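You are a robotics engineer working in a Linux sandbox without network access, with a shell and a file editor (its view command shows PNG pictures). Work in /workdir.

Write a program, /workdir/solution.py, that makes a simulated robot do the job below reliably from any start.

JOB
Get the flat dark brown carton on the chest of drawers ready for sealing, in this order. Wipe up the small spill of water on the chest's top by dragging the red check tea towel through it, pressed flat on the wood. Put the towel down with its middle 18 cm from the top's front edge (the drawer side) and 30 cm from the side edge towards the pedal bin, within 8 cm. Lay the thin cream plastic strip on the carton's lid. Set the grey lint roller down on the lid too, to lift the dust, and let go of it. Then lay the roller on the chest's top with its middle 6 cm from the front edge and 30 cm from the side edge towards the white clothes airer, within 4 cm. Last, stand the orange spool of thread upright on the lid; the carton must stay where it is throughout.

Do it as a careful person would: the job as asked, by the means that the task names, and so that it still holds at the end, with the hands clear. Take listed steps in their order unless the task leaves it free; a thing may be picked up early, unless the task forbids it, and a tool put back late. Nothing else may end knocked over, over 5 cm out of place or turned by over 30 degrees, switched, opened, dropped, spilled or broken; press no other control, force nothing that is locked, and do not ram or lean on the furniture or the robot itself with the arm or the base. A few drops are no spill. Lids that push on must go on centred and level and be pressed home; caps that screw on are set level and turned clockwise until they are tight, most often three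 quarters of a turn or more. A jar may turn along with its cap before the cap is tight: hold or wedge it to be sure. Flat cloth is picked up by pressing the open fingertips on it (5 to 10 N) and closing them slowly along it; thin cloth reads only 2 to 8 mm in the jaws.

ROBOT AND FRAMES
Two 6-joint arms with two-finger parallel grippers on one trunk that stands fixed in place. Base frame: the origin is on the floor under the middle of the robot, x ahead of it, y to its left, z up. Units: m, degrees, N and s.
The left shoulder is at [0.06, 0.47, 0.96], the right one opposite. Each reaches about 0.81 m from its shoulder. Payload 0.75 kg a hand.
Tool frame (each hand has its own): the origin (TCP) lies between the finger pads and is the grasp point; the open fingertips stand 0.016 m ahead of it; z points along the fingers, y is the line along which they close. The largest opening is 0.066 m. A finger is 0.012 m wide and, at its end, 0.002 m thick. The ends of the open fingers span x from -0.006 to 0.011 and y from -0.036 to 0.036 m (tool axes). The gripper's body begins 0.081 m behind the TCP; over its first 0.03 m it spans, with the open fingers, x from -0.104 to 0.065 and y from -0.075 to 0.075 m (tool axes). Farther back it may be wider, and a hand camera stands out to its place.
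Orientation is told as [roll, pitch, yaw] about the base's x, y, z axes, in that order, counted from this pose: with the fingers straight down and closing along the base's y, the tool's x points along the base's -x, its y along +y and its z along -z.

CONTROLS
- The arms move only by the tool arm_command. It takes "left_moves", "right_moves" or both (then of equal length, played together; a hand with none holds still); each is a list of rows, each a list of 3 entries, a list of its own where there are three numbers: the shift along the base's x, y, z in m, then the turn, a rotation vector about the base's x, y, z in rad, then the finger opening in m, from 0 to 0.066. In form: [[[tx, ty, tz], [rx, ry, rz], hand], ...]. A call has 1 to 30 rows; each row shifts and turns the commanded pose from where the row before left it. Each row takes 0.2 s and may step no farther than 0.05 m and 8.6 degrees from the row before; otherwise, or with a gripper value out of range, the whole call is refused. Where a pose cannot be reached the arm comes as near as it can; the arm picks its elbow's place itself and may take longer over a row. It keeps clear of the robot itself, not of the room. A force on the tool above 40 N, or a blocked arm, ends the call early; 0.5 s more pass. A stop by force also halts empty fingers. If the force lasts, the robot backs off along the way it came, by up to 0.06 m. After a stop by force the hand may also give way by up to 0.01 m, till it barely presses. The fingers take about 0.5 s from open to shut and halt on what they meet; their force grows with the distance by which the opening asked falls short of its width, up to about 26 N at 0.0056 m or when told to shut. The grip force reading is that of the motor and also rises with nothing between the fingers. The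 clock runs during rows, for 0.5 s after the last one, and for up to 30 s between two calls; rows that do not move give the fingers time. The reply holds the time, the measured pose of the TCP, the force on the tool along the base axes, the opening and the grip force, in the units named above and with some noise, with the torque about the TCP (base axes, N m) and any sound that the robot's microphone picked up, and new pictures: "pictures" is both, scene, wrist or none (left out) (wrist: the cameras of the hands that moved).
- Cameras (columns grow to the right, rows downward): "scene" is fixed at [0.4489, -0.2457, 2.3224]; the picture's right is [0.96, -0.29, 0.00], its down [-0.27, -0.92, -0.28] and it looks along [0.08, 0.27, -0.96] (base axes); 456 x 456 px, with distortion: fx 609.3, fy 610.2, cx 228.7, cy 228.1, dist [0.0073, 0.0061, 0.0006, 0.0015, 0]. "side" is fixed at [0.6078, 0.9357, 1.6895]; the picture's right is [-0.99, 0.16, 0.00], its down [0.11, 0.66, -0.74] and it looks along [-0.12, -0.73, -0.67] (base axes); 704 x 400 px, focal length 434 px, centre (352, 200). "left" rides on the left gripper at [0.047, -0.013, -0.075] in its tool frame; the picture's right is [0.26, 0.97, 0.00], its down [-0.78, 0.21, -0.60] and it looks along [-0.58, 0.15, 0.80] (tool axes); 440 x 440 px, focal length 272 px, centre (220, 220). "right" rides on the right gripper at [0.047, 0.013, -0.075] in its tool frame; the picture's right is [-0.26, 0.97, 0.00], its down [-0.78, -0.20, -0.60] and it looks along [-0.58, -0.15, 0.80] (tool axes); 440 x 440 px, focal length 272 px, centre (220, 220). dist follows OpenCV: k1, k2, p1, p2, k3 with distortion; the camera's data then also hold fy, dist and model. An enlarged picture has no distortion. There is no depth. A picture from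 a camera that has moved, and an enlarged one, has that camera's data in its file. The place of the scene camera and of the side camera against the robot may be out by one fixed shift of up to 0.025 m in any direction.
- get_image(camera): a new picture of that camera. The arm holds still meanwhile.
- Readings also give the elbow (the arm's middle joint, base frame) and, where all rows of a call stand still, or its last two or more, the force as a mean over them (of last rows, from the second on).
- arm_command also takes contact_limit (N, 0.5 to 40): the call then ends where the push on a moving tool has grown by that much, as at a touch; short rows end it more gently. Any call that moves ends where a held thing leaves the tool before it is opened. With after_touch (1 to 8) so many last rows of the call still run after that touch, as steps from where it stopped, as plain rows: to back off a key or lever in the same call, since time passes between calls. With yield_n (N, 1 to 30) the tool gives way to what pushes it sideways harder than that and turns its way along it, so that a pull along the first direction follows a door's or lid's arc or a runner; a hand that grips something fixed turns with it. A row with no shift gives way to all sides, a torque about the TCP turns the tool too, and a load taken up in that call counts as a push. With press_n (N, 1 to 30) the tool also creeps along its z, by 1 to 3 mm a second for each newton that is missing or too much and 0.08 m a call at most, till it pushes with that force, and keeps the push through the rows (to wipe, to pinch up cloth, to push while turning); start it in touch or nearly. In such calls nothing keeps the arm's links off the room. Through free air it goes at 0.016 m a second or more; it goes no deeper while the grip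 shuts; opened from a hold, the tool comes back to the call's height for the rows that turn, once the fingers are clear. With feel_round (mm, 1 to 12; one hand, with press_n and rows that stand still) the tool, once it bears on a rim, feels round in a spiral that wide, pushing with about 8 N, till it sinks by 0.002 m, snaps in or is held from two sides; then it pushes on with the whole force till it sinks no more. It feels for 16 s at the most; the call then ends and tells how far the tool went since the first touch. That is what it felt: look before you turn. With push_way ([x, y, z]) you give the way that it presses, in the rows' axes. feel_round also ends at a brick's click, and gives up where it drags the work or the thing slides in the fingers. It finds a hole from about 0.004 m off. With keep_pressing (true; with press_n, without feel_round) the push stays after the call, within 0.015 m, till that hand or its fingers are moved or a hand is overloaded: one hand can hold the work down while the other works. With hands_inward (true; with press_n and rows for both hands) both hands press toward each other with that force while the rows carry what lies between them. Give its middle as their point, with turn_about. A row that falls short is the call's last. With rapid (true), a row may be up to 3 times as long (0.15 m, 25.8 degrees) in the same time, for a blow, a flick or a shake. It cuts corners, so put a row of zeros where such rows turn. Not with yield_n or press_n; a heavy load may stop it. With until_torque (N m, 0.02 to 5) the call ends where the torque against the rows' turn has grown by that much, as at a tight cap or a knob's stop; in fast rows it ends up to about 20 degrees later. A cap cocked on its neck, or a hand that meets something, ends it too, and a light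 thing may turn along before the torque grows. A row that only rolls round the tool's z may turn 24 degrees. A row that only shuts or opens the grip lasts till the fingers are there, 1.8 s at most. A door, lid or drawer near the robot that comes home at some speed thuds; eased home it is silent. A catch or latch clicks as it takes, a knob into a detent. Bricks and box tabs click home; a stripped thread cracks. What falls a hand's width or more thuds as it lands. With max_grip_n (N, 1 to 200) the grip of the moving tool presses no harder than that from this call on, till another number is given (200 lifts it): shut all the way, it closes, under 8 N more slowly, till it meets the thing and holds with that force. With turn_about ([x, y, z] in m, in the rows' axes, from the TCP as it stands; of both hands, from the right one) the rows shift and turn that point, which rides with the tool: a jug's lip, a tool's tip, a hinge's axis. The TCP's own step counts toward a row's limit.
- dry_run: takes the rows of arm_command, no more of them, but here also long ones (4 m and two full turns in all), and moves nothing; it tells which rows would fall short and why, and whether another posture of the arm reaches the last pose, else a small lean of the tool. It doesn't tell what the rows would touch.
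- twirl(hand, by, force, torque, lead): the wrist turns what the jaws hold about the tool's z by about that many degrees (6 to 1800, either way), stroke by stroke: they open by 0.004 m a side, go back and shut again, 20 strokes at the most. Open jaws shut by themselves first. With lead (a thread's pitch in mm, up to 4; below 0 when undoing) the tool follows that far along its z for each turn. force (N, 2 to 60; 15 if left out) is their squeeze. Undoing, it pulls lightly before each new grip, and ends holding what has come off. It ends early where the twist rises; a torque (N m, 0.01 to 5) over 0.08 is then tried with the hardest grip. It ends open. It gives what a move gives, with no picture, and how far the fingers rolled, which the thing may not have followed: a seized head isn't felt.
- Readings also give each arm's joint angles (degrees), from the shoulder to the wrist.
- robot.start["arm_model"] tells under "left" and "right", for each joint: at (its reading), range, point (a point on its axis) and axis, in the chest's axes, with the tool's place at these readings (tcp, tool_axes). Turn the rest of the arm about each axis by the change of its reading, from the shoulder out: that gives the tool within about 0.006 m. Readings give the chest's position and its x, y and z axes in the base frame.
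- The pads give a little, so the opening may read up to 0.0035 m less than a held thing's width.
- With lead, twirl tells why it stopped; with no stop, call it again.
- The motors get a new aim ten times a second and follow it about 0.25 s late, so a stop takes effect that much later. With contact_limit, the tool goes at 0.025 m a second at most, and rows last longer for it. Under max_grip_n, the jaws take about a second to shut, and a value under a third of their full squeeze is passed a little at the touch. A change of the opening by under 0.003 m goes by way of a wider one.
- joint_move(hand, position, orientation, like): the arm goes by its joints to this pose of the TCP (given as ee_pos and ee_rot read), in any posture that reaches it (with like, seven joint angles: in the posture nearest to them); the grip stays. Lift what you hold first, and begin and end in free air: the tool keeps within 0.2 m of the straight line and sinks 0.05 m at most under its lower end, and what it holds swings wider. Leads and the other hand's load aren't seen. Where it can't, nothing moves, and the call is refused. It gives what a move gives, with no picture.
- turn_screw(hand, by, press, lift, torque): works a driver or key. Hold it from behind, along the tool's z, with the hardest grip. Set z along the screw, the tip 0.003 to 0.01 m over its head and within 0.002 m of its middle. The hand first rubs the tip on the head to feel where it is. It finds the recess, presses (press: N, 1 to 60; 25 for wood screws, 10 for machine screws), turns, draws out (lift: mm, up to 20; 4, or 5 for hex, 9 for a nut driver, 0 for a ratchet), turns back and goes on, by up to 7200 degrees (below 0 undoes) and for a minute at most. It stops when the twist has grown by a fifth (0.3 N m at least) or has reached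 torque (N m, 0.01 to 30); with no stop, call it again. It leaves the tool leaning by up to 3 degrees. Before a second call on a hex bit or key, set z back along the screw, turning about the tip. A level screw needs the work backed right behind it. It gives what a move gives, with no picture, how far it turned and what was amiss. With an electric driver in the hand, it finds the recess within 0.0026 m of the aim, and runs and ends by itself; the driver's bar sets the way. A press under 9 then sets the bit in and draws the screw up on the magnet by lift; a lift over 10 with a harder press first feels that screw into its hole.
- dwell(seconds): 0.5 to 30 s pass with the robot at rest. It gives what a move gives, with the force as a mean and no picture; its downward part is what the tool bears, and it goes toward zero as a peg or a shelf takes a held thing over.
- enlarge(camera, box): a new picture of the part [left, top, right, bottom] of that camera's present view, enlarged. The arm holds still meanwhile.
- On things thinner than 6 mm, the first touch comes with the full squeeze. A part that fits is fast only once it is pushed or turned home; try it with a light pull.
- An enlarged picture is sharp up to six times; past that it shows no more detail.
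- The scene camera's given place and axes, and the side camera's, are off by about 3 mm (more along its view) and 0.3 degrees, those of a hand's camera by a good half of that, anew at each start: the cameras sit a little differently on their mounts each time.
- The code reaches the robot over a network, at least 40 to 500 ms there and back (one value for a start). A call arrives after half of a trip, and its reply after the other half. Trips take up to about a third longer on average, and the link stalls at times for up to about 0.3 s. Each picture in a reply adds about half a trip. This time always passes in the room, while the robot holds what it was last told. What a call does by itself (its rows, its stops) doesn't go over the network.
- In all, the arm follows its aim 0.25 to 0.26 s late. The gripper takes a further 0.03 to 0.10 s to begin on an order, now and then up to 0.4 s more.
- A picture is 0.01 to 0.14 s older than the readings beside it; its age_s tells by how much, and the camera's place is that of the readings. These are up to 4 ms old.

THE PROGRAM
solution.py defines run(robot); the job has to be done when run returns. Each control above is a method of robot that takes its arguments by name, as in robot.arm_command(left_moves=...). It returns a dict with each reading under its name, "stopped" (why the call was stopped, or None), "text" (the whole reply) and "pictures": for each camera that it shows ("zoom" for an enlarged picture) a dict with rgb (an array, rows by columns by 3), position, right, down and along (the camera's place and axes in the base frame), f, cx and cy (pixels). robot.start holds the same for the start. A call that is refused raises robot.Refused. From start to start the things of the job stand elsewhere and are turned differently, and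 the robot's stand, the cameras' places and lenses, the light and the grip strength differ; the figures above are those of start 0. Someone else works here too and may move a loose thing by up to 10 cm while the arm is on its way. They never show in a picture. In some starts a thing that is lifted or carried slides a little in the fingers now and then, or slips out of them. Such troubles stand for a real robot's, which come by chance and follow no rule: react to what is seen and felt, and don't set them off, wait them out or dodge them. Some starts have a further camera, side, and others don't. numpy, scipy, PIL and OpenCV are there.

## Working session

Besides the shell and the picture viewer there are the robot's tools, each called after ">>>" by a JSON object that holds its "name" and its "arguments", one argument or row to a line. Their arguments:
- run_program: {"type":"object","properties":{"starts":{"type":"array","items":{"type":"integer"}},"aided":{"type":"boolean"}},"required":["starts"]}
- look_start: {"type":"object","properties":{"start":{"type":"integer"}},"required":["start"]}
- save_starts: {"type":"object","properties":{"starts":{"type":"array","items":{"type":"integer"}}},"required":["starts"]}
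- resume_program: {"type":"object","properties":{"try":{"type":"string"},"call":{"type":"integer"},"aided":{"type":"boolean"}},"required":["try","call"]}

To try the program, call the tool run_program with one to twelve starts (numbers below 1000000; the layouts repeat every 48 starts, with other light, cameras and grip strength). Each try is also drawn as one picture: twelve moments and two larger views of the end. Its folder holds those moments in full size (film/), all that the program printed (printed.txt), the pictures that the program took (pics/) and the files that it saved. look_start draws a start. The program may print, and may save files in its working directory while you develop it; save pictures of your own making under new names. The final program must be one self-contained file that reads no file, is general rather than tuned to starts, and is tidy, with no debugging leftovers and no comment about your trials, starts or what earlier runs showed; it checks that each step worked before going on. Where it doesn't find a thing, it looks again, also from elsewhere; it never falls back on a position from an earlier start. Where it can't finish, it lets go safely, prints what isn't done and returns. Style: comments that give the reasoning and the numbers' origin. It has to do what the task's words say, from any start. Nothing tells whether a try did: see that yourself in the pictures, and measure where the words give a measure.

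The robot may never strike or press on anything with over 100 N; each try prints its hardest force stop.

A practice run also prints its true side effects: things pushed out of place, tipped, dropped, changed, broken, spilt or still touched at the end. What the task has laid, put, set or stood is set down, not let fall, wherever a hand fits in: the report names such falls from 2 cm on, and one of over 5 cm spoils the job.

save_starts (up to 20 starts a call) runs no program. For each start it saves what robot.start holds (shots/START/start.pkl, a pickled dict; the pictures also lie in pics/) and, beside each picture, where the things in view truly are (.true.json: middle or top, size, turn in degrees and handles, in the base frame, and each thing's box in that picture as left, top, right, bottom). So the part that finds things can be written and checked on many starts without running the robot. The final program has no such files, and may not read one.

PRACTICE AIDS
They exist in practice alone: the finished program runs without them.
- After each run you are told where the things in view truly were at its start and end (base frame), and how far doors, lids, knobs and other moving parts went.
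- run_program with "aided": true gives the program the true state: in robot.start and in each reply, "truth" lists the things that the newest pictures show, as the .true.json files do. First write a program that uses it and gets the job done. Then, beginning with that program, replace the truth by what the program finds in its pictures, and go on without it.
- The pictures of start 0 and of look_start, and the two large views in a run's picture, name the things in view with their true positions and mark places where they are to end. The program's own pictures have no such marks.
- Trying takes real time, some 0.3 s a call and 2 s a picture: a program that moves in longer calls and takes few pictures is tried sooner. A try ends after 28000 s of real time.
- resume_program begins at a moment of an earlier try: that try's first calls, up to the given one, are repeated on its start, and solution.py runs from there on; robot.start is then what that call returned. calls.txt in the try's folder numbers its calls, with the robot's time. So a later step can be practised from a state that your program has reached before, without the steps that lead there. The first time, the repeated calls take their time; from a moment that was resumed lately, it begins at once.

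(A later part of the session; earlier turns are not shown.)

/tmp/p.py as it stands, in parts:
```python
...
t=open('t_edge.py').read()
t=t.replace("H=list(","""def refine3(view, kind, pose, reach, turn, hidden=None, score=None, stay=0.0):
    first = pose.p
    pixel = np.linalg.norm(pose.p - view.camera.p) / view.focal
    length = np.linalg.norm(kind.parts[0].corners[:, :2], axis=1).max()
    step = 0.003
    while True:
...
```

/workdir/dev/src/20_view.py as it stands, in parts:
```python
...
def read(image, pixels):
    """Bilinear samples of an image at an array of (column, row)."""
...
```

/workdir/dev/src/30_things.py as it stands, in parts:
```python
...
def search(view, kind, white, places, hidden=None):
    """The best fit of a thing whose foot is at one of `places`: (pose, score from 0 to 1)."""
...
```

```bash
cd /workdir/dev; cat fake.py | head -60; ls -t | head -5; tail -5 log.txt 2>/dev/null
```

```text
"""Stand-in robot for smoke tests: ideal arms, frozen scene; each step is entered once."""
from common import *; import sys,importlib.util,os
from scipy.spatial.transform import Rotation as Rot
os.makedirs('/tmp/fk',exist_ok=True); os.chdir('/tmp/fk'); open('log.txt','w')
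sp=importlib.util.spec_from_file_location('solution','/workdir/solution.py'); S=importlib.util.module_from_spec(sp); sys.modules['solution']=S; sp.loader.exec_module(S)
class Fake:
    class Refused(Exception): pass
    def __init__(s,n):
        s.start,T=load(n); s.start['truth']=list(T.values()); s.st=dict(s.start); s.sc=s.start['pictures']['scene']; s.P={}; s.cam={}; s.w=0.026
        for h in('left','right'):
            s.P[h]=S.Pose(np.array(s.st[h+'_ee_pos']),Rot.from_euler('xyz',s.st[h+'_ee_rot'],degrees=True).as_matrix()@S.DOWN); s.cam[h]=s.P[h].inverse()@S.View(s.start['pictures'][h]).camera
    def render(s,pos,R,f,cx,cy,n,z):
        u,v=np.meshgrid(np.arange(n)+.5,np.arange(n)+.5); d=np.dstack([(u-cx)/f,(v-cy)/f,0*u+1])@R.T
        W=pos+d*((z-pos[2])/np.minimum(d[...,2],-0.01))[...,None]; q=proj(s.sc,W).astype(np.float32)-.5
        return dict(rgb=cv2.remap(s.sc['rgb'],q[...,0],q[...,1],cv2.INTER_CUBIC),position=pos,right=R[:,0],down=R[:,1],along=R[:,2],f=f,cx=cx,cy=cy)
    def get_image(s,camera):
        if camera=='scene': return {'pictures':{camera:s.sc}}
        c=s.P[camera]@s.cam[camera]; return {'pictures':{camera:s.render(c.p,c.R,272,220,220,440,0.955)}}
    def enlarge(s,camera,box):
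        c=S.View(s.sc).camera; k=456/(box[2]-box[0]); return {'pictures':{'zoom':s.render(c.p,c.R,s.sc['f']*k,(s.sc['cx']-box[0])*k,(s.sc['cy']-box[1])*k,456,0.95)}}
    def arm_command(s,pictures='none',**kw):
        pics={}
        for h in s.P:
            if h+'_moves' not in kw: continue
            assert 1<=len(kw[h+'_moves'])<=30
            for t,r,g in kw[h+'_moves']:
                assert np.linalg.norm(t)<=0.05 and np.linalg.norm(r)<=np.radians(8.6) and 0<=g<=0.066,(t,r,g)
                s.P[h]=s.P[h].twisted(np.r_[r,t]); s.st['clock']+=0.2
            s.st['clock']+=0.7
            s.st.update({h+'_ee_pos':s.P[h].p,h+'_ee_rot':Rot.from_matrix(s.P[h].R@S.DOWN).as_euler('xyz',True),h+'_finger_gap':max(g,s.w)})
            c=s.P[h]@s.cam[h]
            if pictures!='none': pics[h]=s.render(c.p,c.R,272,220,220,440,0.96)
        if pictures=='both': pics['scene']=s.sc
        return dict(s.st,pictures=pics,stopped=None)
f=Fake(int(sys.argv[1])); job=S.Job(S.Rec(f)); S.TRIES=9
for k in (S.STRIP,S.ROLLER,S.SPOOL): k.sharp=0.05
job.prepare()
for step,w in zip(job.steps(),(0.002,0.002,0.014,0.05,0.05,0.02)):
    f.w=w
    try: job.work(step)
    except S.GiveUp as e: print(step.name,e)
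src
S
tail_dev.py
bak
t_moved.py
```

```bash
grep -v "  mv " /tmp/fk/log.txt | tail -12 | cut -c1-150
```

```text
118 123.4   at off(tool) [-0 0 -0] [52 274 26]y-81.0 t0
120 126.0   closed 0.05 [52 274 26]y-81.0 t0
124 130.9   over  held [-33 -0 12]
127 134.0   down off(tool) [-0 0 0] [52 274 26]y-81.0 t0
134 142.1   find roller 0.23/0.41 err[2 -97 -1] 0deg tilt0
137 142.1   find strip 0.64/0.65 err[1 -89 0] -0deg tilt0
137 142.1 survey towel [283 11] true [282 102 1]y t carton err[3 -88 0] -1deg tilt0 [250 -260 37]y-180.0 t0 | strip [25 -240 6]y90.0 t0 | roller [52 2
137 142.1 again lay the roller in its place
139 142.1   find roller 0.23/0.41 err[2 -97 -1] 0deg tilt0
142 142.1   find strip 0.64/0.65 err[1 -89 0] -0deg tilt0
142 142.1 survey towel [283 11] true [282 102 1]y t carton err[3 -88 0] -1deg tilt0 [250 -260 37]y-180.0 t0 | strip [25 -240 6]y90.0 t0 | roller [52 2
144 145.0   find spool 0.20/0.58 err[181 97 69] tilt0
```

>>> {"name": "run_program", "arguments": {
  "starts": [2,8,9,11,12,14,17,21,25,26,31,35],
  "aided": true
}}

```text
start 2: the program ran to its end; ended at 279 s after 190 calls; force stops 0; side effects: none; picture: runs/014_start2/film.png
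truly, at the start (base frame, m): red check tea towel middle [0.632, 0.202, 0.951]; chest of drawers top top [0.573, 0.1, 0.95], turned -90.0 degrees; plastic strip middle [0.375, -0.14, 0.956], turned 90.0 degrees; brown carton middle [0.601, -0.141, 0.987], turned -4.0 degrees; lint roller middle [0.427, 0.368, 0.976], turned -88.0 degrees; thread spool middle [0.37, -0.262, 0.971], turned 1.0 degrees; top chest drawer middle [0.506, 0.1, 0.81], slid to 0.0 (shut 0.0, open 0.343)
truly, at the end (base frame, m): red check tea towel middle [0.563, 0.199, 0.955]; chest of drawers top top [0.573, 0.1, 0.95], turned -90.0 degrees; plastic strip middle [0.55, -0.156, 1.031], turned 40.0 degrees; brown carton middle [0.601, -0.141, 0.987], turned -4.0 degrees; lint roller middle [0.397, 0.011, 0.976], turned 81.0 degrees; thread spool middle [0.483, -0.13, 1.046], turned 12.0 degrees
truly, parts that move: top chest drawer slides from 0 (shut) to 343 (open) mm: 0 at the start, 0 to 0 on the way, 0 at the end; second chest drawer slides from 0 (shut) to 343 (open) mm: 0 at the start, 0 to 0 on the way, 0 at the end
All done.

start 8: the program ran to its end; ended at 474 s after 253 calls; force stops 0; side effects: none; picture: runs/014_start8/film.png
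truly, at the start (base frame, m): red check tea towel middle [0.632, 0.202, 0.951]; chest of drawers top top [0.573, 0.1, 0.95], turned -90.0 degrees; plastic strip middle [0.388, -0.095, 0.956], turned -86.0 degrees; brown carton middle [0.6, -0.16, 0.987], turned 180.0 degrees; lint roller middle [0.427, 0.386, 0.976], turned -89.0 degrees; thread spool middle [0.367, -0.269, 0.971], turned -154.0 degrees; top chest drawer middle [0.506, 0.1, 0.81], slid to 0.0 (shut 0.0, open 0.343)
truly, at the end (base frame, m): red check tea towel middle [0.559, 0.19, 0.957]; chest of drawers top top [0.573, 0.1, 0.95], turned -90.0 degrees; plastic strip middle [0.518, -0.114, 1.031], turned -165.0 degrees; brown carton middle [0.6, -0.16, 0.987], turned 180.0 degrees; lint roller middle [0.396, -0.004, 0.976], turned 71.0 degrees; thread spool middle [0.483, -0.186, 1.046], turned -155.0 degrees
truly, parts that move: top chest drawer slides from 0 (shut) to 343 (open) mm: 0 at the start, 0 to 0 on the way, 0 at the end; second chest drawer slides from 0 (shut) to 343 (open) mm: 0 at the start, 0 to 0 on the way, 0 at the end
Looking again: the roller is not where it was.
All done.

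start 9: the program ran to its end; ended at 285 s after 166 calls; force stops 0; side effects: none; picture: runs/014_start9/film.png
truly, at the start (base frame, m): red check tea towel middle [0.632, 0.302, 0.951]; chest of drawers top top [0.573, 0.2, 0.95], turned -90.0 degrees; plastic strip middle [0.372, -0.095, 0.956], turned -90.0 degrees; brown carton middle [0.6, -0.06, 0.987], turned 180.0 degrees; lint roller middle [0.411, 0.39, 0.976], turned -102.0 degrees; thread spool middle [0.508, -0.183, 0.971], turned -91.0 degrees; top chest drawer middle [0.506, 0.2, 0.81], slid to 0.0 (shut 0.0, open 0.343)
truly, at the end (base frame, m): red check tea towel middle [0.563, 0.308, 0.955]; chest of drawers top top [0.573, 0.2, 0.95], turned -90.0 degrees; plastic strip middle [0.597, -0.043, 1.031], turned -45.0 degrees; brown carton middle [0.6, -0.062, 0.987], turned -179.0 degrees; lint roller middle [0.399, 0.093, 0.976], turned 81.0 degrees; thread spool middle [0.455, -0.125, 1.046], turned -121.0 degrees
truly, parts that move: top chest drawer slides from 0 (shut) to 343 (open) mm: 0 at the start, 0 to 0 on the way, 0 at the end; second chest drawer slides from 0 (shut) to 343 (open) mm: 0 at the start, 0 to 0 on the way, 0 at the end
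All done.

start 11: the program ran to its end; ended at 523 s after 305 calls; force stops 0; side effects: none; picture: runs/014_start11/film.png
truly, at the start (base frame, m): red check tea towel middle [0.682, 0.152, 0.951]; chest of drawers top top [0.623, 0.05, 0.95], turned -90.0 degrees; plastic strip middle [0.42, -0.09, 0.956], turned -79.0 degrees; brown carton middle [0.649, -0.223, 0.987], turned 176.0 degrees; lint roller middle [0.447, 0.23, 0.976], turned -94.0 degrees; thread spool middle [0.426, -0.331, 0.971], turned 37.0 degrees
truly, at the end (base frame, m): red check tea towel middle [0.624, 0.167, 0.953]; chest of drawers top top [0.623, 0.05, 0.95], turned -90.0 degrees; plastic strip middle [0.501, -0.208, 1.031], turned -93.0 degrees; brown carton middle [0.649, -0.223, 0.987], turned 176.0 degrees; lint roller middle [0.452, 0.004, 0.976], turned 31.0 degrees; thread spool middle [0.426, -0.331, 0.971], turned 37.0 degrees
truly, parts that move: top chest drawer slides from 0 (shut) to 343 (open) mm: 0 at the start, 0 to 0 on the way, 0 at the end; second chest drawer slides from 0 (shut) to 343 (open) mm: 0 at the start, 0 to 0 on the way, 0 at the end
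Looking again: the roller is not in the hand.
Stopped: 7 attempts to set the roller on the lid did not work. Not done: set the roller on the lid; lay the roller in its place; stand the spool on the lid.

start 12: the program ran to its end; ended at 803 s after 384 calls; force stops 0; side effects: none; picture: runs/014_start12/film.png
truly, at the start (base frame, m): red check tea towel middle [0.632, 0.252, 0.951]; chest of drawers top top [0.573, 0.15, 0.95], turned -90.0 degrees; plastic strip middle [0.373, -0.061, 0.956], turned 95.0 degrees; brown carton middle [0.582, -0.144, 0.987], turned 0.0 degrees; lint roller middle [0.42, 0.375, 0.976], turned 96.0 degrees; thread spool middle [0.363, -0.211, 0.971], turned -49.0 degrees; top chest drawer middle [0.506, 0.15, 0.81], slid to 0.0 (shut 0.0, open 0.343)
truly, at the end (base frame, m): red check tea towel middle [0.54, 0.249, 0.956]; chest of drawers top top [0.573, 0.15, 0.95], turned -90.0 degrees; plastic strip middle [0.542, -0.118, 1.031], turned 135.0 degrees; brown carton middle [0.582, -0.144, 0.987], turned 0.0 degrees; lint roller middle [0.399, 0.04, 0.976], turned 60.0 degrees; thread spool middle [0.468, -0.169, 1.046], turned -34.0 degrees
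truly, parts that move: top chest drawer slides from 0 (shut) to 343 (open) mm: 0 at the start, 0 to 0 on the way, 0 at the end; second chest drawer slides from 0 (shut) to 343 (open) mm: 0 at the start, 0 to 0 on the way, 0 at the end
Looking again: the left arm is held up.
Looking again: the roller is not where it was.
Looking again: the roller is not in the hand.
Looking again: the roller is not where it was.
Looking again: the roller is not in the hand.
All done.

start 14: the program ran to its end; ended at 296 s after 201 calls; force stops 0; side effects: none; picture: runs/014_start14/film.png
truly, at the start (base frame, m): red check tea towel middle [0.682, 0.252, 0.951]; chest of drawers top top [0.623, 0.15, 0.95], turned -90.0 degrees; plastic strip middle [0.409, -0.045, 0.956], turned 91.0 degrees; brown carton middle [0.65, -0.11, 0.987], turned 180.0 degrees; lint roller middle [0.472, 0.374, 0.976], turned 86.0 degrees; thread spool middle [0.43, -0.209, 0.971], turned -124.0 degrees; top chest drawer middle [0.556, 0.15, 0.81], slid to 0.0 (shut 0.0, open 0.343)
truly, at the end (base frame, m): red check tea towel middle [0.594, 0.247, 0.956]; chest of drawers top top [0.623, 0.15, 0.95], turned -90.0 degrees; plastic strip middle [0.614, -0.113, 1.031], turned 60.0 degrees; brown carton middle [0.65, -0.11, 0.987], turned 180.0 degrees; lint roller middle [0.441, 0.046, 0.976], turned 80.0 degrees; thread spool middle [0.525, -0.124, 1.046], turned -93.0 degrees
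truly, parts that move: top chest drawer slides from 0 (shut) to 343 (open) mm: 0 at the start, 0 to 0 on the way, 0 at the end; second chest drawer slides from 0 (shut) to 343 (open) mm: 0 at the start, 0 to 0 on the way, 0 at the end
Looking again: the roller is not in the hand.
All done.

start 17: the program ran to its end; ended at 124 s after 68 calls; force stops 0; side effects: none; picture: runs/014_start17/film.png
truly, at the start (base frame, m): red check tea towel middle [0.682, 0.252, 0.951]; chest of drawers top top [0.623, 0.15, 0.95], turned -90.0 degrees; plastic strip middle [0.439, -0.06, 0.956], turned -93.0 degrees; brown carton middle [0.65, -0.11, 0.987], turned 180.0 degrees; lint roller middle [0.45, 0.382, 0.976], turned 112.0 degrees; thread spool middle [0.439, -0.195, 0.971], turned -79.0 degrees
truly, at the end (base frame, m): red check tea towel middle [0.634, 0.267, 0.951]; chest of drawers top top [0.623, 0.15, 0.95], turned -90.0 degrees; plastic strip middle [0.439, -0.06, 0.956], turned -93.0 degrees; brown carton middle [0.65, -0.11, 0.987], turned 180.0 degrees; lint roller middle [0.45, 0.382, 0.976], turned 112.0 degrees; thread spool middle [0.439, -0.195, 0.971], turned -79.0 degrees
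truly, parts that move: top chest drawer slides from 0 (shut) to 343 (open) mm: 0 at the start, 0 to 0 on the way, 0 at the end; second chest drawer slides from 0 (shut) to 343 (open) mm: 0 at the start, 0 to 0 on the way, 0 at the end
Stopped: no hand can take the strip from where it is to its place. Not done: lay the strip on the lid; set the roller on the lid; lay the roller in its place; stand the spool on the lid.

start 21: the program ran to its end; ended at 316 s after 168 calls; force stops 1, the hardest at 40 N; side effects: thread spool tipped; picture: runs/014_start21/film.png
truly, at the start (base frame, m): red check tea towel middle [0.682, 0.252, 0.951]; chest of drawers top top [0.623, 0.15, 0.95], turned -90.0 degrees; plastic strip middle [0.425, -0.09, 0.956], turned 90.0 degrees; brown carton middle [0.65, -0.11, 0.987], turned 180.0 degrees; lint roller middle [0.464, 0.47, 0.976], turned 99.0 degrees; thread spool middle [0.413, -0.212, 0.971], turned 148.0 degrees
truly, at the end (base frame, m): red check tea towel middle [0.605, 0.246, 0.954]; chest of drawers top top [0.623, 0.15, 0.95], turned -90.0 degrees; plastic strip middle [0.708, -0.134, 1.031], turned 45.0 degrees; brown carton middle [0.649, -0.11, 0.987], turned -180.0 degrees; lint roller middle [0.452, 0.056, 0.976], turned 81.0 degrees; thread spool middle [0.417, -0.221, 0.964], turned -178.0 degrees
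truly, parts that move: top chest drawer slides from 0 (shut) to 343 (open) mm: 0 at the start, 0 to 0 on the way, 0 at the end; second chest drawer slides from 0 (shut) to 343 (open) mm: 0 at the start, 0 to 0 on the way, 0 at the end
Looking again: the strip is not where it was.
Stopped: no hand can take the spool from where it is to its place. Not done: stand the spool on the lid.

start 25: the program ran to its end; ended at 379 s after 210 calls; force stops 0; side effects: none; picture: runs/014_start25/film.png
truly, at the start (base frame, m): red check tea towel middle [0.682, 0.152, 0.951]; chest of drawers top top [0.623, 0.05, 0.95], turned -90.0 degrees; plastic strip middle [0.425, -0.19, 0.956], turned 90.0 degrees; brown carton middle [0.65, -0.246, 0.987], turned 167.0 degrees; lint roller middle [0.461, 0.276, 0.976], turned 105.0 degrees; thread spool middle [0.412, -0.331, 0.971], turned 108.0 degrees; top chest drawer middle [0.556, 0.05, 0.81], slid to 0.0 (shut 0.0, open 0.343)
truly, at the end (base frame, m): red check tea towel middle [0.603, 0.148, 0.955]; chest of drawers top top [0.623, 0.05, 0.95], turned -90.0 degrees; plastic strip middle [0.629, -0.262, 1.031], turned 33.0 degrees; brown carton middle [0.649, -0.245, 0.987], turned 167.0 degrees; lint roller middle [0.457, -0.052, 0.976], turned 79.0 degrees; thread spool middle [0.523, -0.25, 1.046], turned 110.0 degrees
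truly, parts that move: top chest drawer slides from 0 (shut) to 343 (open) mm: 0 at the start, 0 to 0 on the way, 0 at the end; second chest drawer slides from 0 (shut) to 343 (open) mm: 0 at the start, 0 to 0 on the way, 0 at the end
All done.

start 26: the program ran to its end; ended at 322 s after 190 calls; force stops 0; side effects: none; picture: runs/014_start26/film.png
truly, at the start (base frame, m): red check tea towel middle [0.632, 0.202, 0.951]; chest of drawers top top [0.573, 0.1, 0.95], turned -90.0 degrees; plastic strip middle [0.363, -0.099, 0.956], turned 92.0 degrees; brown carton middle [0.6, -0.16, 0.987], turned 180.0 degrees; lint roller middle [0.4, 0.35, 0.976], turned 90.0 degrees; thread spool middle [0.451, -0.289, 0.971], turned -98.0 degrees; top chest drawer middle [0.506, 0.1, 0.81], slid to 0.0 (shut 0.0, open 0.343)
truly, at the end (base frame, m): red check tea towel middle [0.56, 0.208, 0.953]; chest of drawers top top [0.573, 0.1, 0.95], turned -90.0 degrees; plastic strip middle [0.519, -0.116, 1.031], turned 14.0 degrees; brown carton middle [0.6, -0.16, 0.987], turned -180.0 degrees; lint roller middle [0.395, 0.008, 0.976], turned 19.0 degrees; thread spool middle [0.476, -0.191, 1.046], turned -144.0 degrees
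truly, parts that move: top chest drawer slides from 0 (shut) to 343 (open) mm: 0 at the start, 0 to 0 on the way, 0 at the end; second chest drawer slides from 0 (shut) to 343 (open) mm: 0 at the start, 0 to 0 on the way, 0 at the end
All done.

start 31: the program ran to its end; ended at 204 s after 129 calls; force stops 0; side effects: none; picture: runs/014_start31/film.png
truly, at the start (base frame, m): red check tea towel middle [0.682, 0.252, 0.951]; chest of drawers top top [0.623, 0.15, 0.95], turned -90.0 degrees; plastic strip middle [0.431, -0.108, 0.956], turned 77.0 degrees; brown carton middle [0.65, -0.11, 0.987], turned 180.0 degrees; lint roller middle [0.432, 0.353, 0.976], turned -81.0 degrees; thread spool middle [0.44, -0.22, 0.971], turned 90.0 degrees
truly, at the end (base frame, m): red check tea towel middle [0.618, 0.252, 0.953]; chest of drawers top top [0.623, 0.15, 0.95], turned -90.0 degrees; plastic strip middle [0.434, -0.107, 0.956], turned 83.0 degrees; brown carton middle [0.651, -0.108, 0.987], turned 179.0 degrees; lint roller middle [0.432, 0.353, 0.976], turned -82.0 degrees; thread spool middle [0.439, -0.222, 0.971], turned 91.0 degrees
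truly, parts that move: top chest drawer slides from 0 (shut) to 343 (open) mm: 0 at the start, 0 to 0 on the way, 0 at the end; second chest drawer slides from 0 (shut) to 343 (open) mm: 0 at the start, 0 to 0 on the way, 0 at the end
Looking again: the strip is not where it was.
Looking again: the strip is not in the hand.
Looking again: the strip is not in the hand.
Stopped: no hand can take the strip from where it is to its place. Not done: lay the strip on the lid; set the roller on the lid; lay the roller in its place; stand the spool on the lid.

start 35: the program ran to its end; ended at 279 s after 196 calls; force stops 0; side effects: none; picture: runs/014_start35/film.png
truly, at the start (base frame, m): red check tea towel middle [0.682, 0.302, 0.951]; chest of drawers top top [0.623, 0.2, 0.95], turned -90.0 degrees; plastic strip middle [0.423, 0.002, 0.956], turned 96.0 degrees; brown carton middle [0.649, -0.09, 0.987], turned -179.0 degrees; lint roller middle [0.459, 0.459, 0.976], turned -91.0 degrees; thread spool middle [0.417, -0.152, 0.971], turned 36.0 degrees; top chest drawer middle [0.556, 0.2, 0.81], slid to 0.0 (shut 0.0, open 0.343)
truly, at the end (base frame, m): red check tea towel middle [0.612, 0.295, 0.954]; chest of drawers top top [0.623, 0.2, 0.95], turned -90.0 degrees; plastic strip middle [0.573, -0.127, 1.031], turned 32.0 degrees; brown carton middle [0.649, -0.09, 0.987], turned -179.0 degrees; lint roller middle [0.48, 0.101, 0.976], turned -130.0 degrees; thread spool middle [0.53, -0.075, 1.046], turned 53.0 degrees
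truly, parts that move: top chest drawer slides from 0 (shut) to 343 (open) mm: 0 at the start, 0 to 0 on the way, 0 at the end; second chest drawer slides from 0 (shut) to 343 (open) mm: 0 at the start, 0 to 0 on the way, 0 at the end
All done.
```

```bash
cd /workdir/dev; sed -i 's/awk .*{print}. | cut/awk '"'"'$3=="find"{next} {print}'"'"' | cut/' lg.sh; cat lg.sh; ./lg.sh 014_start11 150 | grep -v -e " over " -e " at off" -e "hover.* 45 " -e "hover.* 18 " | tail -n +5
```

```text
#!/bin/bash
# brief log of a run
grep -v -e "   mv " -e "  sight" -e " done " /workdir/runs/$1/log.txt | sed -e 's/survey towel.*| strip/sv strip/' -e 's/ real[0-9]*$//' | awk '$3=="find"{next} {print}' | cut -c1-${2:-170}
 27  40.1 drag left [172 -34]y-60t45r0.57 [60 14]y-82t20r0.55 [60 34]y-84t20r0.54 [60 -16]y-78t25r0.55 [60 19]y-82t20r0.55 [145 9]y-69t35r0.56
 35  63.2   pinch 0.0015
 50  83.5 sv strip [20 -140 6]y-79.0 t0 | roller [47 180 26]y-95.0 t0 | spool [26 -381 21]y37.0 t0
 50  83.5 left 7.606338e-06 0.0 0.0
 50  83.5 drag left [240 120]y-50t45r0.55 [172 80]y-50t25r0.56
 57 108.2   pinch 0.0026
 68 121.0 sv strip [20 -140 6]y-79.0 t0 | roller [47 180 26]y-95.0 t0 | spool [26 -381 21]y37.0 t0
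 68 121.0 plan strip right  c11 g34 x-5 t19 l12 r0.51/0.53 >[98 -259 81] y87
 71 132.3   hover strip 90 0.95  moved [2 -2 -1] err[2 4 -1] -0deg tilt0
 81 144.7   closed 0.0138 [21 -140 6]y-79.0 t1
 90 155.7   down off(tool) [-2 -2 -1] [102 -258 84]y-93.0 t10
 99 164.5 sv strip [101 -258 81]y-93.0 t0 | roller [47 180 26]y-95.0 t0 | spool [26 -381 21]y37.0 t0
 99 164.5 plan roller left RELAY c24 g66 x20 t31 l8 r0.49/0.55 >[50 -20 25] y0
102 186.7   hover roller 90 0.78  moved [2 -1 2] err[1 -1 2] -0deg tilt0
112 199.6   closed 0.0496 [48 180 26]y-95.0 t0
121 211.5   down off(tool) [-0 0 -0] [48 -22 26]y0.0 t1
130 221.9 sv strip [101 -258 81]y-93.0 t0 | roller [48 -21 26]y-1.0 t0 | spool [26 -381 21]y37.0 t0
130 221.9 again set the roller on the lid
130 221.9 plan roller left RELAY c22 g65 x16 t38 l24 r0.50/0.52 >[50 -40 25] y0
133 242.2   hover roller 90 0.80  moved [-2 2 0] err[1 5 -1] 1deg tilt0
141 252.9   closed 0.0512 [49 -19 26]y-1.0 t1
149 261.0   down off(tool) [-1 1 -0] [49 -42 26]y-1.0 t1
158 271.7 sv strip [101 -258 81]y-93.0 t0 | roller [51 -43 26]y-1.0 t3 | spool [26 -381 21]y37.0 t0
158 271.7 again set the roller on the lid
158 271.7 plan roller left RELAY c23 g65 x16 t38 l24 r0.52/0.52 >[50 -40 25] y0
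161 289.7   hover roller 90 0.79  moved [-2 2 1] err[-0 5 0] 0deg tilt3
169 299.7   closed 0.0511 [51 -43 26]y-1.0 t4
170 301.9   LOST stopped in row 3 (left hand): the held thing left the tool; the commanded pose is now the measured one
170 301.9 HITCH the roller is not in the hand
179 311.7 sv strip [101 -258 81]y-93.0 t0 | roller [52 -62 26]y5.0 t18 | spool [26 -381 21]y37.0 t0
179 311.7 again set the roller on the lid
179 311.7 plan roller left RELAY c24 g65 x17 t34 l24 r0.55/0.55 >[50 -40 25] y30
182 330.8   hover roller 90 0.73  moved [-2 0 -1] err[0 4 -1] 1deg tilt18
190 341.4   closed 0.051 [52 -62 26]y5.0 t18
200 352.3   down off(tool) [-2 -0 -1] [51 -45 27]y30.0 t18
209 363.6 sv strip [101 -258 81]y-93.0 t0 | roller [51 -45 26]y30.0 t18 | spool [26 -381 21]y37.0 t0
209 363.6 again set the roller on the lid
209 363.6 plan roller left RELAY c24 g65 x18 t31 l24 r0.55/0.55 >[50 -40 25] y30
212 380.9   hover roller 90 0.64  moved [-1 -1 -1] err[1 4 -1] 0deg tilt18
221 392.1   closed 0.0513 [53 -47 26]y30.0 t21
231 402.1   down off(tool) [2 2 -2] [52 -46 29]y30.0 t21
240 412.1 sv strip [101 -258 81]y-93.0 t0 | roller [52 -43 26]y30.0 t18 | spool [26 -381 21]y37.0 t0
240 412.1 again set the roller on the lid
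240 412.1 plan roller left RELAY c24 g65 x18 t31 l24 r0.55/0.55 >[50 -40 25] y30
243 430.5   hover roller 90 0.64  moved [0 0 1] err[1 4 0] 0deg tilt18
252 442.1   closed 0.0511 [54 -46 26]y31.0 t21
262 452.5   down off(tool) [1 0 -0] [52 -45 26]y30.0 t22
271 462.6 sv strip [101 -258 81]y-93.0 t0 | roller [52 -45 26]y30.0 t18 | spool [26 -381 21]y37.0 t0
271 462.6 again set the roller on the lid
271 462.6 plan roller left RELAY c24 g65 x18 t31 l24 r0.55/0.55 >[50 -40 25] y30
274 484.0   hover roller 90 0.66  moved [-2 -1 0] err[0 4 -1] 0deg tilt18
286 498.4   closed 0.0509 [53 -46 26]y30.0 t19
296 508.7   down off(tool) [1 0 -2] [51 -46 27]y31.0 t19
305 518.7 sv strip [101 -258 81]y-93.0 t0 | roller [52 -46 26]y31.0 t19 | spool [26 -381 21]y37.0 t0
305 518.7 again set the roller on the lid
305 518.7 end real967 cpu134
```

```bash
cd /workdir/dev; ./lg.sh 014_start17 170 | tail -n +1; echo; ./lg.sh 014_start31 150 | tail -n +7
```

```text
  9   5.8 sv strip [39 -210 6]y-93.0 t0 | roller [50 232 26]y112.0 t0 | spool [39 -345 21]y-79.0 t0
 19  25.9   cal [-0.1, 0.0, 0.1, -3.3, 2.2, 2.2, 3.3, -0.9, 1.2] shift [-4 -14 0]
 30  37.5   cal [-0.6, -0.3, 0.1, 1.6, -0.1, 1.5, 1.5, -7.3, -0.0] shift [-4 -14 0]
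 30  37.5 spill [0.05948718 0.00953846] 0.09474462 234
 30  37.5 drag left [176 -44]y-30t40r0.53 [59 15]y-54t20r0.48 [59 35]y-56t20r0.47 [59 -15]y-50t20r0.50 [59 20]y-54t20r0.48 [144 10]y-40t30r0.51
 38  54.1   pinch 0.0021
 55  71.6 sv strip [39 -210 6]y-93.0 t0 | roller [50 232 26]y112.0 t0 | spool [39 -345 21]y-79.0 t0
 55  71.6 left 0.0 0.0 0.0
 62  71.6 sv strip [39 -210 6]y-93.0 t0 | roller [50 232 26]y112.0 t0 | spool [39 -345 21]y-79.0 t0
 68 124.3 end real363 cpu62

 49  64.9 sv strip [31 -258 6]y77.0 t0 | roller [32 203 26]y-82.0 t0 | spool [40 -370 21]y90.0 t0
 49  64.9 left 0.0 0.0 0.0
 49  64.9 plan strip right  c21 g28 x-31 t40 l4 r0.42/0.57 >[177 -215 81] y0
 52  78.2   hover strip 90 0.97  moved [1 -3 1] err[2 -4 1] -0deg tilt0
 55  81.5   hover strip 45 0.88 (+0.09@14) moved [0 0 0] err[2 -4 1] -0deg tilt0
 55  81.5 HITCH the strip is not where it was
 61  85.7 sv strip [31 -258 6]y77.0 t0 | roller [32 203 26]y-82.0 t0 | spool [40 -370 21]y90.0 t0
 61  85.7 again lay the strip on the lid
 61  85.7 plan strip right  c21 g28 x-31 t40 l4 r0.42/0.57 >[177 -215 81] y0
 64  98.3   hover strip 90 0.97  moved [1 -3 1] err[2 -4 1] -0deg tilt0
 67 101.5   hover strip 45 0.90 (+0.07@13) moved [0 0 0] err[2 -4 1] -0deg tilt0
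 69 102.9   hover strip 18 0.87 (+0.06@3) moved [2 4 -1] err[3 -0 0] -1deg tilt0
 70 104.2   at off(tool) [2 -1 -2] [31 -258 6]y77.0 t0
 72 107.1   closed 0.013 [34 -258 7]y77.0 t5
 76 111.4   LOST None
 76 111.4 HITCH the strip is not in the hand
 88 117.8 sv strip [29 -256 6]y79.0 t0 | roller [32 203 26]y-82.0 t0 | spool [40 -370 21]y90.0 t0
 88 117.8 again lay the strip on the lid
 92 117.8 sv strip [29 -256 6]y79.0 t0 | roller [32 203 26]y-82.0 t0 | spool [40 -370 21]y90.0 t0
 92 117.8 plan strip right  c20 g54 x-57 t45 l4 r0.38/0.56 >[179 -212 81] y-0
 95 143.3   hover strip 90 0.99  moved [3 2 0] err[4 1 0] -0deg tilt0
 98 146.6   hover strip 45 0.89  moved [1 4 1] err[5 4 1] -0deg tilt0
101 148.7   hover strip 18 0.87  moved [0 0 -1] err[5 4 -0] -0deg tilt0
104 151.7   at off(tool) [-4 -3 -2] [29 -256 6]y79.0 t0
106 154.1   closed 0.0001 [34 -257 6]y83.0 t0
106 154.1   LOST None
106 154.1 HITCH the strip is not in the hand
119 162.8 sv strip [34 -257 6]y83.0 t0 | roller [32 203 26]y-82.0 t0 | spool [39 -372 21]y91.0 t0
119 162.8 again lay the strip on the lid
126 162.8 sv strip [34 -257 6]y83.0 t0 | roller [32 203 26]y-82.0 t0 | spool [39 -372 21]y91.0 t0
129 204.0 end real536 cpu93
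```

```bash
cd /workdir/runs; grep -e "find strip" -e survey 014_start17/log.txt | cut -c1-120; tail -12 014_start17/log.txt | cut -c1-150;  grep -e "find strip" -e survey 014_start31/log.txt | cut -c1-100; sed -n '/ 69 102.9   hover/,/ 80 /p' 014_start31/log.txt | cut -c1-170;  sed -n '/^101 148.7   hover/,/^108 /p' 014_start31/log.txt | cut -c1-170; ls 014_start17/pics | tail -30 | tr '\n' ' '
```

```text
  6   5.8   find strip 0.44/0.72 err[0 5 0] -1deg tilt0
  7   5.8   find strip 0.48/0.78 err[-0 2 0] -1deg tilt0
  8   5.8   find strip 0.49/0.77 err[-0 0 0] -0deg tilt0
  9   5.8   find strip 0.40/0.49 err[255 324 0] 84deg tilt0
  9   5.8 survey towel [282 105] true [282 102 1]y t carton err[-1 -0 0] 0deg tilt0 [250 -260 37]y180.0 t0 | strip [39 -
 52  71.6   find strip 0.41/0.68 err[0 14 0] -1deg tilt0
 53  71.6   find strip 0.44/0.75 err[0 7 0] -0deg tilt0
 54  71.6   find strip 0.45/0.74 err[0 4 0] -0deg tilt0
 55  71.6   find strip 0.40/0.46 err[252 504 0] 74deg tilt0
 55  71.6 survey towel [240 127] true [234 117 1]y t carton err[-1 -0 0] 0deg tilt0 [250 -260 37]y180.0 t0 | strip [39 -
 59  71.6   find strip 0.45/0.73 err[0 7 0] -1deg tilt0
 60  71.6   find strip 0.44/0.74 err[0 4 0] -0deg tilt0
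 61  71.6   find strip 0.45/0.75 err[0 6 0] -0deg tilt0
 62  71.6   find strip 0.37/0.49 err[224 330 0] 75deg tilt0
 62  71.6 survey towel [240 128] true [234 117 1]y t carton err[-1 -1 0] 0deg tilt0 [250 -260 37]y180.0 t0 | strip [39 -
 64  91.2   find strip 0.49/0.78 err[325 311 -1] -10deg tilt0
 67  96.2   find strip 0.53/0.84 err[46 297 0] 16deg tilt0
 59  71.6   find strip 0.45/0.73 err[0 7 0] -1deg tilt0
 60  71.6   find strip 0.44/0.74 err[0 4 0] -0deg tilt0
 61  71.6   find strip 0.45/0.75 err[0 6 0] -0deg tilt0
 62  71.6   find strip 0.37/0.49 err[224 330 0] 75deg tilt0
 62  71.6 survey towel [240 128] true [234 117 1]y t carton err[-1 -1 0] 0deg tilt0 [250 -260 37]y180.0 t0 | strip [39 -210 6]y-93.0 t0 | roller [50 2
 63  91.2     mv r 7 [-40 -385 183] e[-6 -9 6] 0.8d F [-10, -8, -7] g 0.0659 r0.513    
 64  91.2   find strip 0.49/0.78 err[325 311 -1] -10deg tilt0
 65  94.3     mv r 6 [-286 -326 195] e[7 2 -5] 1.3d F [0, -3, -9] g 0.0659 r0.485    
 66  96.2     mv l 6 [-62 29 181] e[-6 5 4] 0.7d F [-9, 10, -9] g 0.0656 r0.520    
 67  96.2   find strip 0.53/0.84 err[46 297 0] 16deg tilt0
 68 124.3     mv l 6 [-291 45 200] e[5 -7 0] 0.7d F [2, -12, 8] g 0.0656 r0.482    
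 68 124.3 end real363 cpu62
  6   5.7   find strip 0.52/0.81 err[1 -1 0] 0deg tilt0
  6   5.7 survey towel [282 102] true [282 102 1]y t carton err[2 1 0] 0deg tilt0 [250 -260 37]y180.
 49  64.9   find strip 0.51/0.81 err[1 -1 0] 0deg tilt0
 49  64.9 survey towel [228 123] true [218 102 3]y t carton err[2 1 0] 0deg tilt0 [250 -260 37]y180.
 61  85.7   find strip 0.52/0.81 err[1 -1 0] 0deg tilt0
 61  85.7 survey towel [229 122] true [218 102 3]y t carton err[2 1 0] 0deg tilt0 [250 -260 37]y180.
 84 117.8   find strip 0.56/0.80 err[1 -1 0] 1deg tilt0
 85 117.8   find strip 0.55/0.79 err[1 -1 0] 1deg tilt0
 86 117.8   find strip 0.56/0.79 err[1 -1 0] 0deg tilt0
 87 117.8   find strip 0.57/0.79 err[1 -1 0] 1deg tilt0
 88 117.8   find strip 0.30/0.41 err[281 263 0] -17deg tilt0
 88 117.8 survey towel [228 122] true [218 102 3]y t carton err[2 1 0] 1deg tilt0 [251 -258 37]y179.
 92 117.8   find strip 0.55/0.81 err[1 -1 0] 0deg tilt0
 92 117.8 survey towel [228 122] true [218 102 3]y t carton err[2 1 0] 1deg tilt0 [251 -258 37]y179.
115 162.8   find strip 0.55/0.79 err[1 -1 0] -0deg tilt0
116 162.8   find strip 0.56/0.78 err[2 0 0] 0deg tilt0
117 162.8   find strip 0.55/0.78 err[2 0 0] 0deg tilt0
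118 162.8   find strip 0.50/0.67 err[-0 -19 0] -0deg tilt0
119 162.8   find strip 0.28/0.40 err[266 268 0] -14deg tilt0
119 162.8 survey towel [228 122] true [218 102 3]y t carton err[2 1 0] 0deg tilt0 [251 -258 37]y179.
123 162.8   find strip 0.56/0.79 err[2 1 0] -0deg tilt0
124 162.8   find strip 0.55/0.79 err[2 0 0] 0deg tilt0
125 162.8   find strip 0.50/0.67 err[-0 -19 0] 0deg tilt0
126 162.8   find strip 0.30/0.39 err[279 269 0] -20deg tilt0
126 162.8 survey towel [229 122] true [218 102 3]y t carton err[1 1 0] 0deg tilt0 [251 -258 37]y179.
128 181.1   find strip 0.71/0.87 err[300 328 1] -19deg tilt0
 69 102.9   hover strip 18 0.87 (+0.06@3) moved [2 4 -1] err[3 -0 0] -1deg tilt0
 70 104.2     mv r 2 [28 -292 19] e[0 -3 0] 0.3d F [-13, -12, 4] g 0.0275 r0.432   IN[-17 5 32]t0y77 
 70 104.2   at off(tool) [2 -1 -2] [31 -258 6]y77.0 t0
 71 106.3     mv r 5 [29 -291 19]  F [-11, -9, 2] g 0.013 r0.433   IN[-17 3 30]t5y77 
 72 107.1     mv r 1 [29 -290 19]  F [-10, -8, 1] g 0.013 r0.433   IN[-17 3 30]t5y77 
 72 107.1   closed 0.013 [34 -258 7]y77.0 t5
 73 108.2     mv r 3 [27 -287 35] e[-1 2 -20] 2.0d F [1, 0, -8] g 0.013 r0.446   IN[-17 3 30]t7y77 CARTON2 
 74 109.9     mv r 5 [29 -286 113] e[1 3 -22] 0.4d F [3, 2, 5] g 0.0 r0.480   IN[46 -1 101]t0y79 CARTON2 STOP stopped in row 5 (right hand): the held thing left the tool;
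 75 110.6     mv r 1 [28 -288 119] e[0 1 -15] 1.4d F [-4, -1, -6] g 0.0 r0.485   IN[47 -3 108]t0y79 CARTON2 
 76 111.4     mv r 1 [29 -289 129] e[1 0 -5] 0.8d F [2, 1, -5] g 0.0 r0.488   IN[54 -2 115]t0y79 CARTON2 
 76 111.4   LOST None
 76 111.4 HITCH the strip is not in the hand
 77 112.9     mv r 4 [30 -289 132]  F [2, 3, -5] g 0.008 r0.490   IN[56 -1 118]t0y79 CARTON2 
 78 114.3     mv r 4 [32 -289 148] e[2 -0 2] 0.5d F [-2, -2, -8] g 0.0278 r0.499   IN[67 1 130]t0y79 CARTON2 
 79 115.6     mv r 4 [24 -324 189] e[0 3 -3] 0.3d F [1, 1, -7] g 0.0278 r0.508    CARTON2 
 80 117.8     mv r 8 [-292 -334 218] e[-3 -3 18] 2.3d F [-1, -10, -11] g 0.0661 r0.498    CARTON2 
101 148.7   hover strip 18 0.87  moved [0 0 -1] err[5 4 -0] -0deg tilt0
102 150.1     mv r 2 [24 -307 27] e[2 -0 5] 0.9d F [-8, -6, 3] g 0.0539 r0.402   IN[-21 6 51]t0y79 CARTON2 
103 150.9     mv r 1 [25 -306 27] e[3 1 4] 1.0d F [-1, -4, 8] g 0.0539 r0.402   IN[-21 8 50]t0y79 CARTON2 
104 151.7     mv r 1 [25 -306 27] e[3 1 4] 1.0d F [5, 1, 12] g 0.0544 r0.402   IN[-21 8 50]t0y79 CARTON2 
104 151.7   at off(tool) [-4 -3 -2] [29 -256 6]y79.0 t0
105 153.2     mv r 5 [24 -303 33]  F [4, 3, 16] g 0.0054 r0.402   IN[-13 2 53]t0y83 CARTON2 
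106 154.1     mv r 1 [22 -302 33]  F [-4, 1, 13] g 0.0001 r0.402   IN[-13 -1 53]t0y83 CARTON2 
106 154.1   closed 0.0001 [34 -257 6]y83.0 t0
106 154.1   LOST None
106 154.1 HITCH the strip is not in the hand
107 155.7     mv r 4 [21 -302 33]  F [-4, 0, 12] g 0.0084 r0.402   IN[-13 -1 52]t0y83 CARTON2 
108 157.1     mv r 4 [20 -307 27] e[-1 -5 -20] 2.7d F [-8, -4, -2] g 0.0542 r0.404   IN[-22 -3 51]t0y83 CARTON2 
059_zoom.json 059_zoom.png 060_zoom.json 060_zoom.png 061_zoom.json 061_zoom.png 062_zoom.json 062_zoom.png 063_zoom.json 063_zoom.png 065_zoom.json 065_zoom.png 066_scene.json 066_scene.png 067_zoom.json 067_zoom.png 068_zoom.json 068_zoom.png 069_zoom.json 069_zoom.png 070_zoom.json 070_zoom.png 072_zoom.json 072_zoom.png 073_zoom.json 073_zoom.png 076_right.json 076_right.png 080_left.json 080_left.png 
```

```bash
cd /workdir/runs; cat > ../dev/carries.py <<'E'
import re,glob,sys
for f in sorted(g for p in sys.argv[1:] for g in glob.glob(f'/workdir/runs/{p}_*/log.txt')):
    L=open(f).read().splitlines(); on=False
    for i,l in enumerate(L):
        if ' plan ' in l: plan=' '.join(x for x in l.split()[3:] if x!='RELAY').split(' >')[0]
        if '  closed' in l: on=True; seq=[]; m=re.search(r'IN\[(.*?)\]t(\d+)',L[i-1]); seq.append(m.group(0)[2:] if m else '?'); gap=l.split()[3]
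        elif on and ' mv ' in l:
            m=re.search(r'IN\[(.*?)\]t(\d+)',l); 
            if m: seq.append(m.group(0)[2:])
        elif on and ('down off' in l or 'LOST' in l):
            on=False; print(f.split('/')[3].replace('start',''),plan,gap,seq[0],seq[-1],f'LOST@{len(seq)-1}' if 'LOST' in l else '')
E
python ../dev/carries.py 013 014 | grep roller | sed 's/roller //' 
```

```text
013_0 left c21 g66 x35 t5 l0 r0.38/0.44 0.0486 [35 -2 -3]t0 [40 -1 -3]t1 
013_0 left c22 g66 x17 t38 l24 r0.33/0.56 0.0512 [23 1 -4]t4 [19 -0 1]t4 
013_0 left c9 g66 x16 t46 l24 r0.54/0.44 0.0509 [-16 -1 -5]t3 [-19 -1 -6]t3 
013_1 left c16 g66 x35 t26 l8 r0.43/0.51 0.0492 [32 1 -16]t0 [31 -3 -15]t0 
013_1 right c12 g66 x17 t38 l24 r0.55/0.49 0.0506 [19 -2 -4]t3 [19 0 -5]t3 
013_1 right c6 g66 x19 t29 l16 r0.52/0.54 0.05 [18 -2 -9]t0 [20 -3 -9]t0 
013_10 left c12 g66 x17 t38 l24 r0.37/0.54 0.0506 [21 -2 -8]t1 [24 1 -8]t1 
013_10 left c6 g66 x17 t38 l24 r0.54/0.41 0.0505 [25 1 -5]t1 [54 -34 39]t126 LOST@1
013_10 left c9 g66 x17 t38 l24 r0.56/0.41 0.0509 [26 1 -4]t127 [24 2 -5]t127 
013_13 right c6 g66 x50 t26 l8 r0.53/0.45 0.0496 [-48 3 24]t0 [-49 0 23]t1 
013_13 right c5 g66 x50 t5 l0 r0.52/0.48 0.0505 [53 0 6]t0 [52 2 7]t1 
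013_6 left c42 g65 x60 t41 l8 r0.47/0.56 0.0507 [-46 -2 45]t0 [-45 -2 43]t0 
013_6 right c31 g65 x60 t57 l16 r0.57/0.53 0.051 [-33 1 52]t0 [-32 -2 53]t0 
013_6 right c19 g65 x64 t46 l24 r0.55/0.53 0.0513 [-47 1 47]t2 [-46 0 47]t2 
013_7 left c17 g66 x51 t29 l16 r0.38/0.51 0.0503 [-52 -2 22]t0 [-50 0 24]t1 
013_7 right c15 g66 x17 t38 l24 r0.56/0.50 0.051 [24 4 -8]t18 [25 -4 -5]t18 
013_7 right c5 g65 x19 t29 l16 r0.52/0.54 0.0504 [24 -4 -11]t20 [26 1 -13]t20 
014_11 left c24 g66 x20 t31 l8 r0.49/0.55 0.0496 [17 0 -11]t0 [18 -3 -12]t1 
014_11 left c22 g65 x16 t38 l24 r0.50/0.52 0.0512 [20 -2 -4]t1 [20 -3 -3]t1 
014_11 left c23 g65 x16 t38 l24 r0.52/0.52 0.0511 [20 -3 -2]t4 [38 -7 30]t18 LOST@1
014_11 left c24 g65 x17 t34 l24 r0.55/0.55 0.051 [20 -3 -1]t18 [22 -4 -2]t18 
014_11 left c24 g65 x18 t31 l24 r0.55/0.55 0.0513 [-22 3 -1]t21 [-23 3 -1]t21 
014_11 left c24 g65 x18 t31 l24 r0.55/0.55 0.0511 [-23 4 1]t21 [-23 3 1]t22 
014_11 left c24 g65 x18 t31 l24 r0.55/0.55 0.0509 [-22 4 -2]t19 [-22 4 -2]t19 
014_12 left c25 g66 x60 t50 l8 r0.38/0.57 0.051 [43 8 49]t0 [46 6 49]t1 
014_12 left c11 g65 x65 t50 l24 r0.56/0.48 0.0506 [-56 -7 55]t7 [-53 -2 61]t8 
014_12 left c2 g66 x20 t31 l8 r0.51/0.50 0.0 ? ? LOST@0
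014_12 left c6 g66 x60 t30 l0 r0.52/0.43 0.0 ? ? LOST@0
014_12 left c3 g66 x36 t22 l16 r0.50/0.51 0.0499 [-46 1 12]t0 [-46 -0 12]t1 
014_14 left c28 g66 x60 t52 l16 r0.42/0.56 0.0506 [42 0 54]t1 [-54 11 116]t37 LOST@2
014_14 left c27 g66 x64 t54 l24 r0.42/0.56 0.051 [44 0 58]t36 [45 4 57]t35 
014_14 right c12 g66 x13 t42 l24 r0.50/0.55 0.0509 [21 4 -6]t36 [20 3 -7]t36 
014_2 left c19 g66 x35 t20 l0 r0.46/0.51 0.0505 [31 3 16]t0 [35 -3 23]t1 
014_2 right c15 g66 x19 t34 l16 r0.56/0.48 0.051 [21 -0 -8]t0 [22 -2 -6]t2 
014_2 right c7 g65 x34 t29 l16 r0.51/0.54 0.0503 [27 -2 -8]t0 [28 -0 -9]t0 
014_21 left c34 g66 x60 t57 l16 r0.43/0.58 0.0507 [-35 -1 49]t2 [-36 -5 47]t3 
014_21 right c15 g66 x15 t46 l24 r0.52/0.55 0.0509 [-14 3 -7]t2 [-13 4 -6]t2 
014_25 left c13 g66 x51 t25 l16 r0.38/0.51 0.0501 [-53 -1 21]t1 [-54 -7 20]t2 
014_25 right c11 g65 x16 t38 l24 r0.54/0.47 0.0511 [22 1 -2]t19 [25 2 -2]t19 
014_25 right c3 g66 x19 t29 l16 r0.50/0.54 0.0505 [24 3 -7]t19 [22 2 -8]t18 
014_26 left c13 g66 x35 t17 l16 r0.35/0.50 0.048 [-37 3 5]t0 [-37 1 5]t1 
014_26 right c13 g66 x20 t30 l0 r0.57/0.50 0.0505 [24 4 -9]t1 [25 3 -9]t0 
014_26 right c5 g65 x20 t30 l0 r0.50/0.54 0.0498 [22 3 -12]t0 [22 4 -12]t0 
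014_35 left c25 g66 x35 t19 l16 r0.40/0.51 0.0486 [36 -2 -7]t0 [35 -4 -6]t0 
014_35 right c24 g66 x65 t46 l24 r0.56/0.52 0.0507 [-41 -2 44]t0 [-41 -3 45]t0 
014_35 right c13 g65 x61 t43 l16 r0.52/0.53 0.0503 [-43 -2 39]t1 [-43 -2 41]t0 
014_8 left c20 g66 x20 t26 l8 r0.46/0.52 0.0488 [19 -3 -11]t0 [24 -5 -15]t0 
014_8 right c18 g66 x16 t38 l24 r0.57/0.51 0.0509 [25 -4 -11]t3 [29 -1 -13]t3 
014_8 right c8 g65 x19 t34 l16 r0.52/0.54 0.0505 [28 -6 -17]t0 [28 0 -17]t0 
014_9 left c18 g66 x60 t41 l8 r0.41/0.55 0.0493 [-45 -2 38]t0 [-47 -3 39]t0 
014_9 left c7 g66 x60 t45 l0 r0.54/0.44 0.0508 [-42 -3 46]t0 [-42 -1 47]t0 
```

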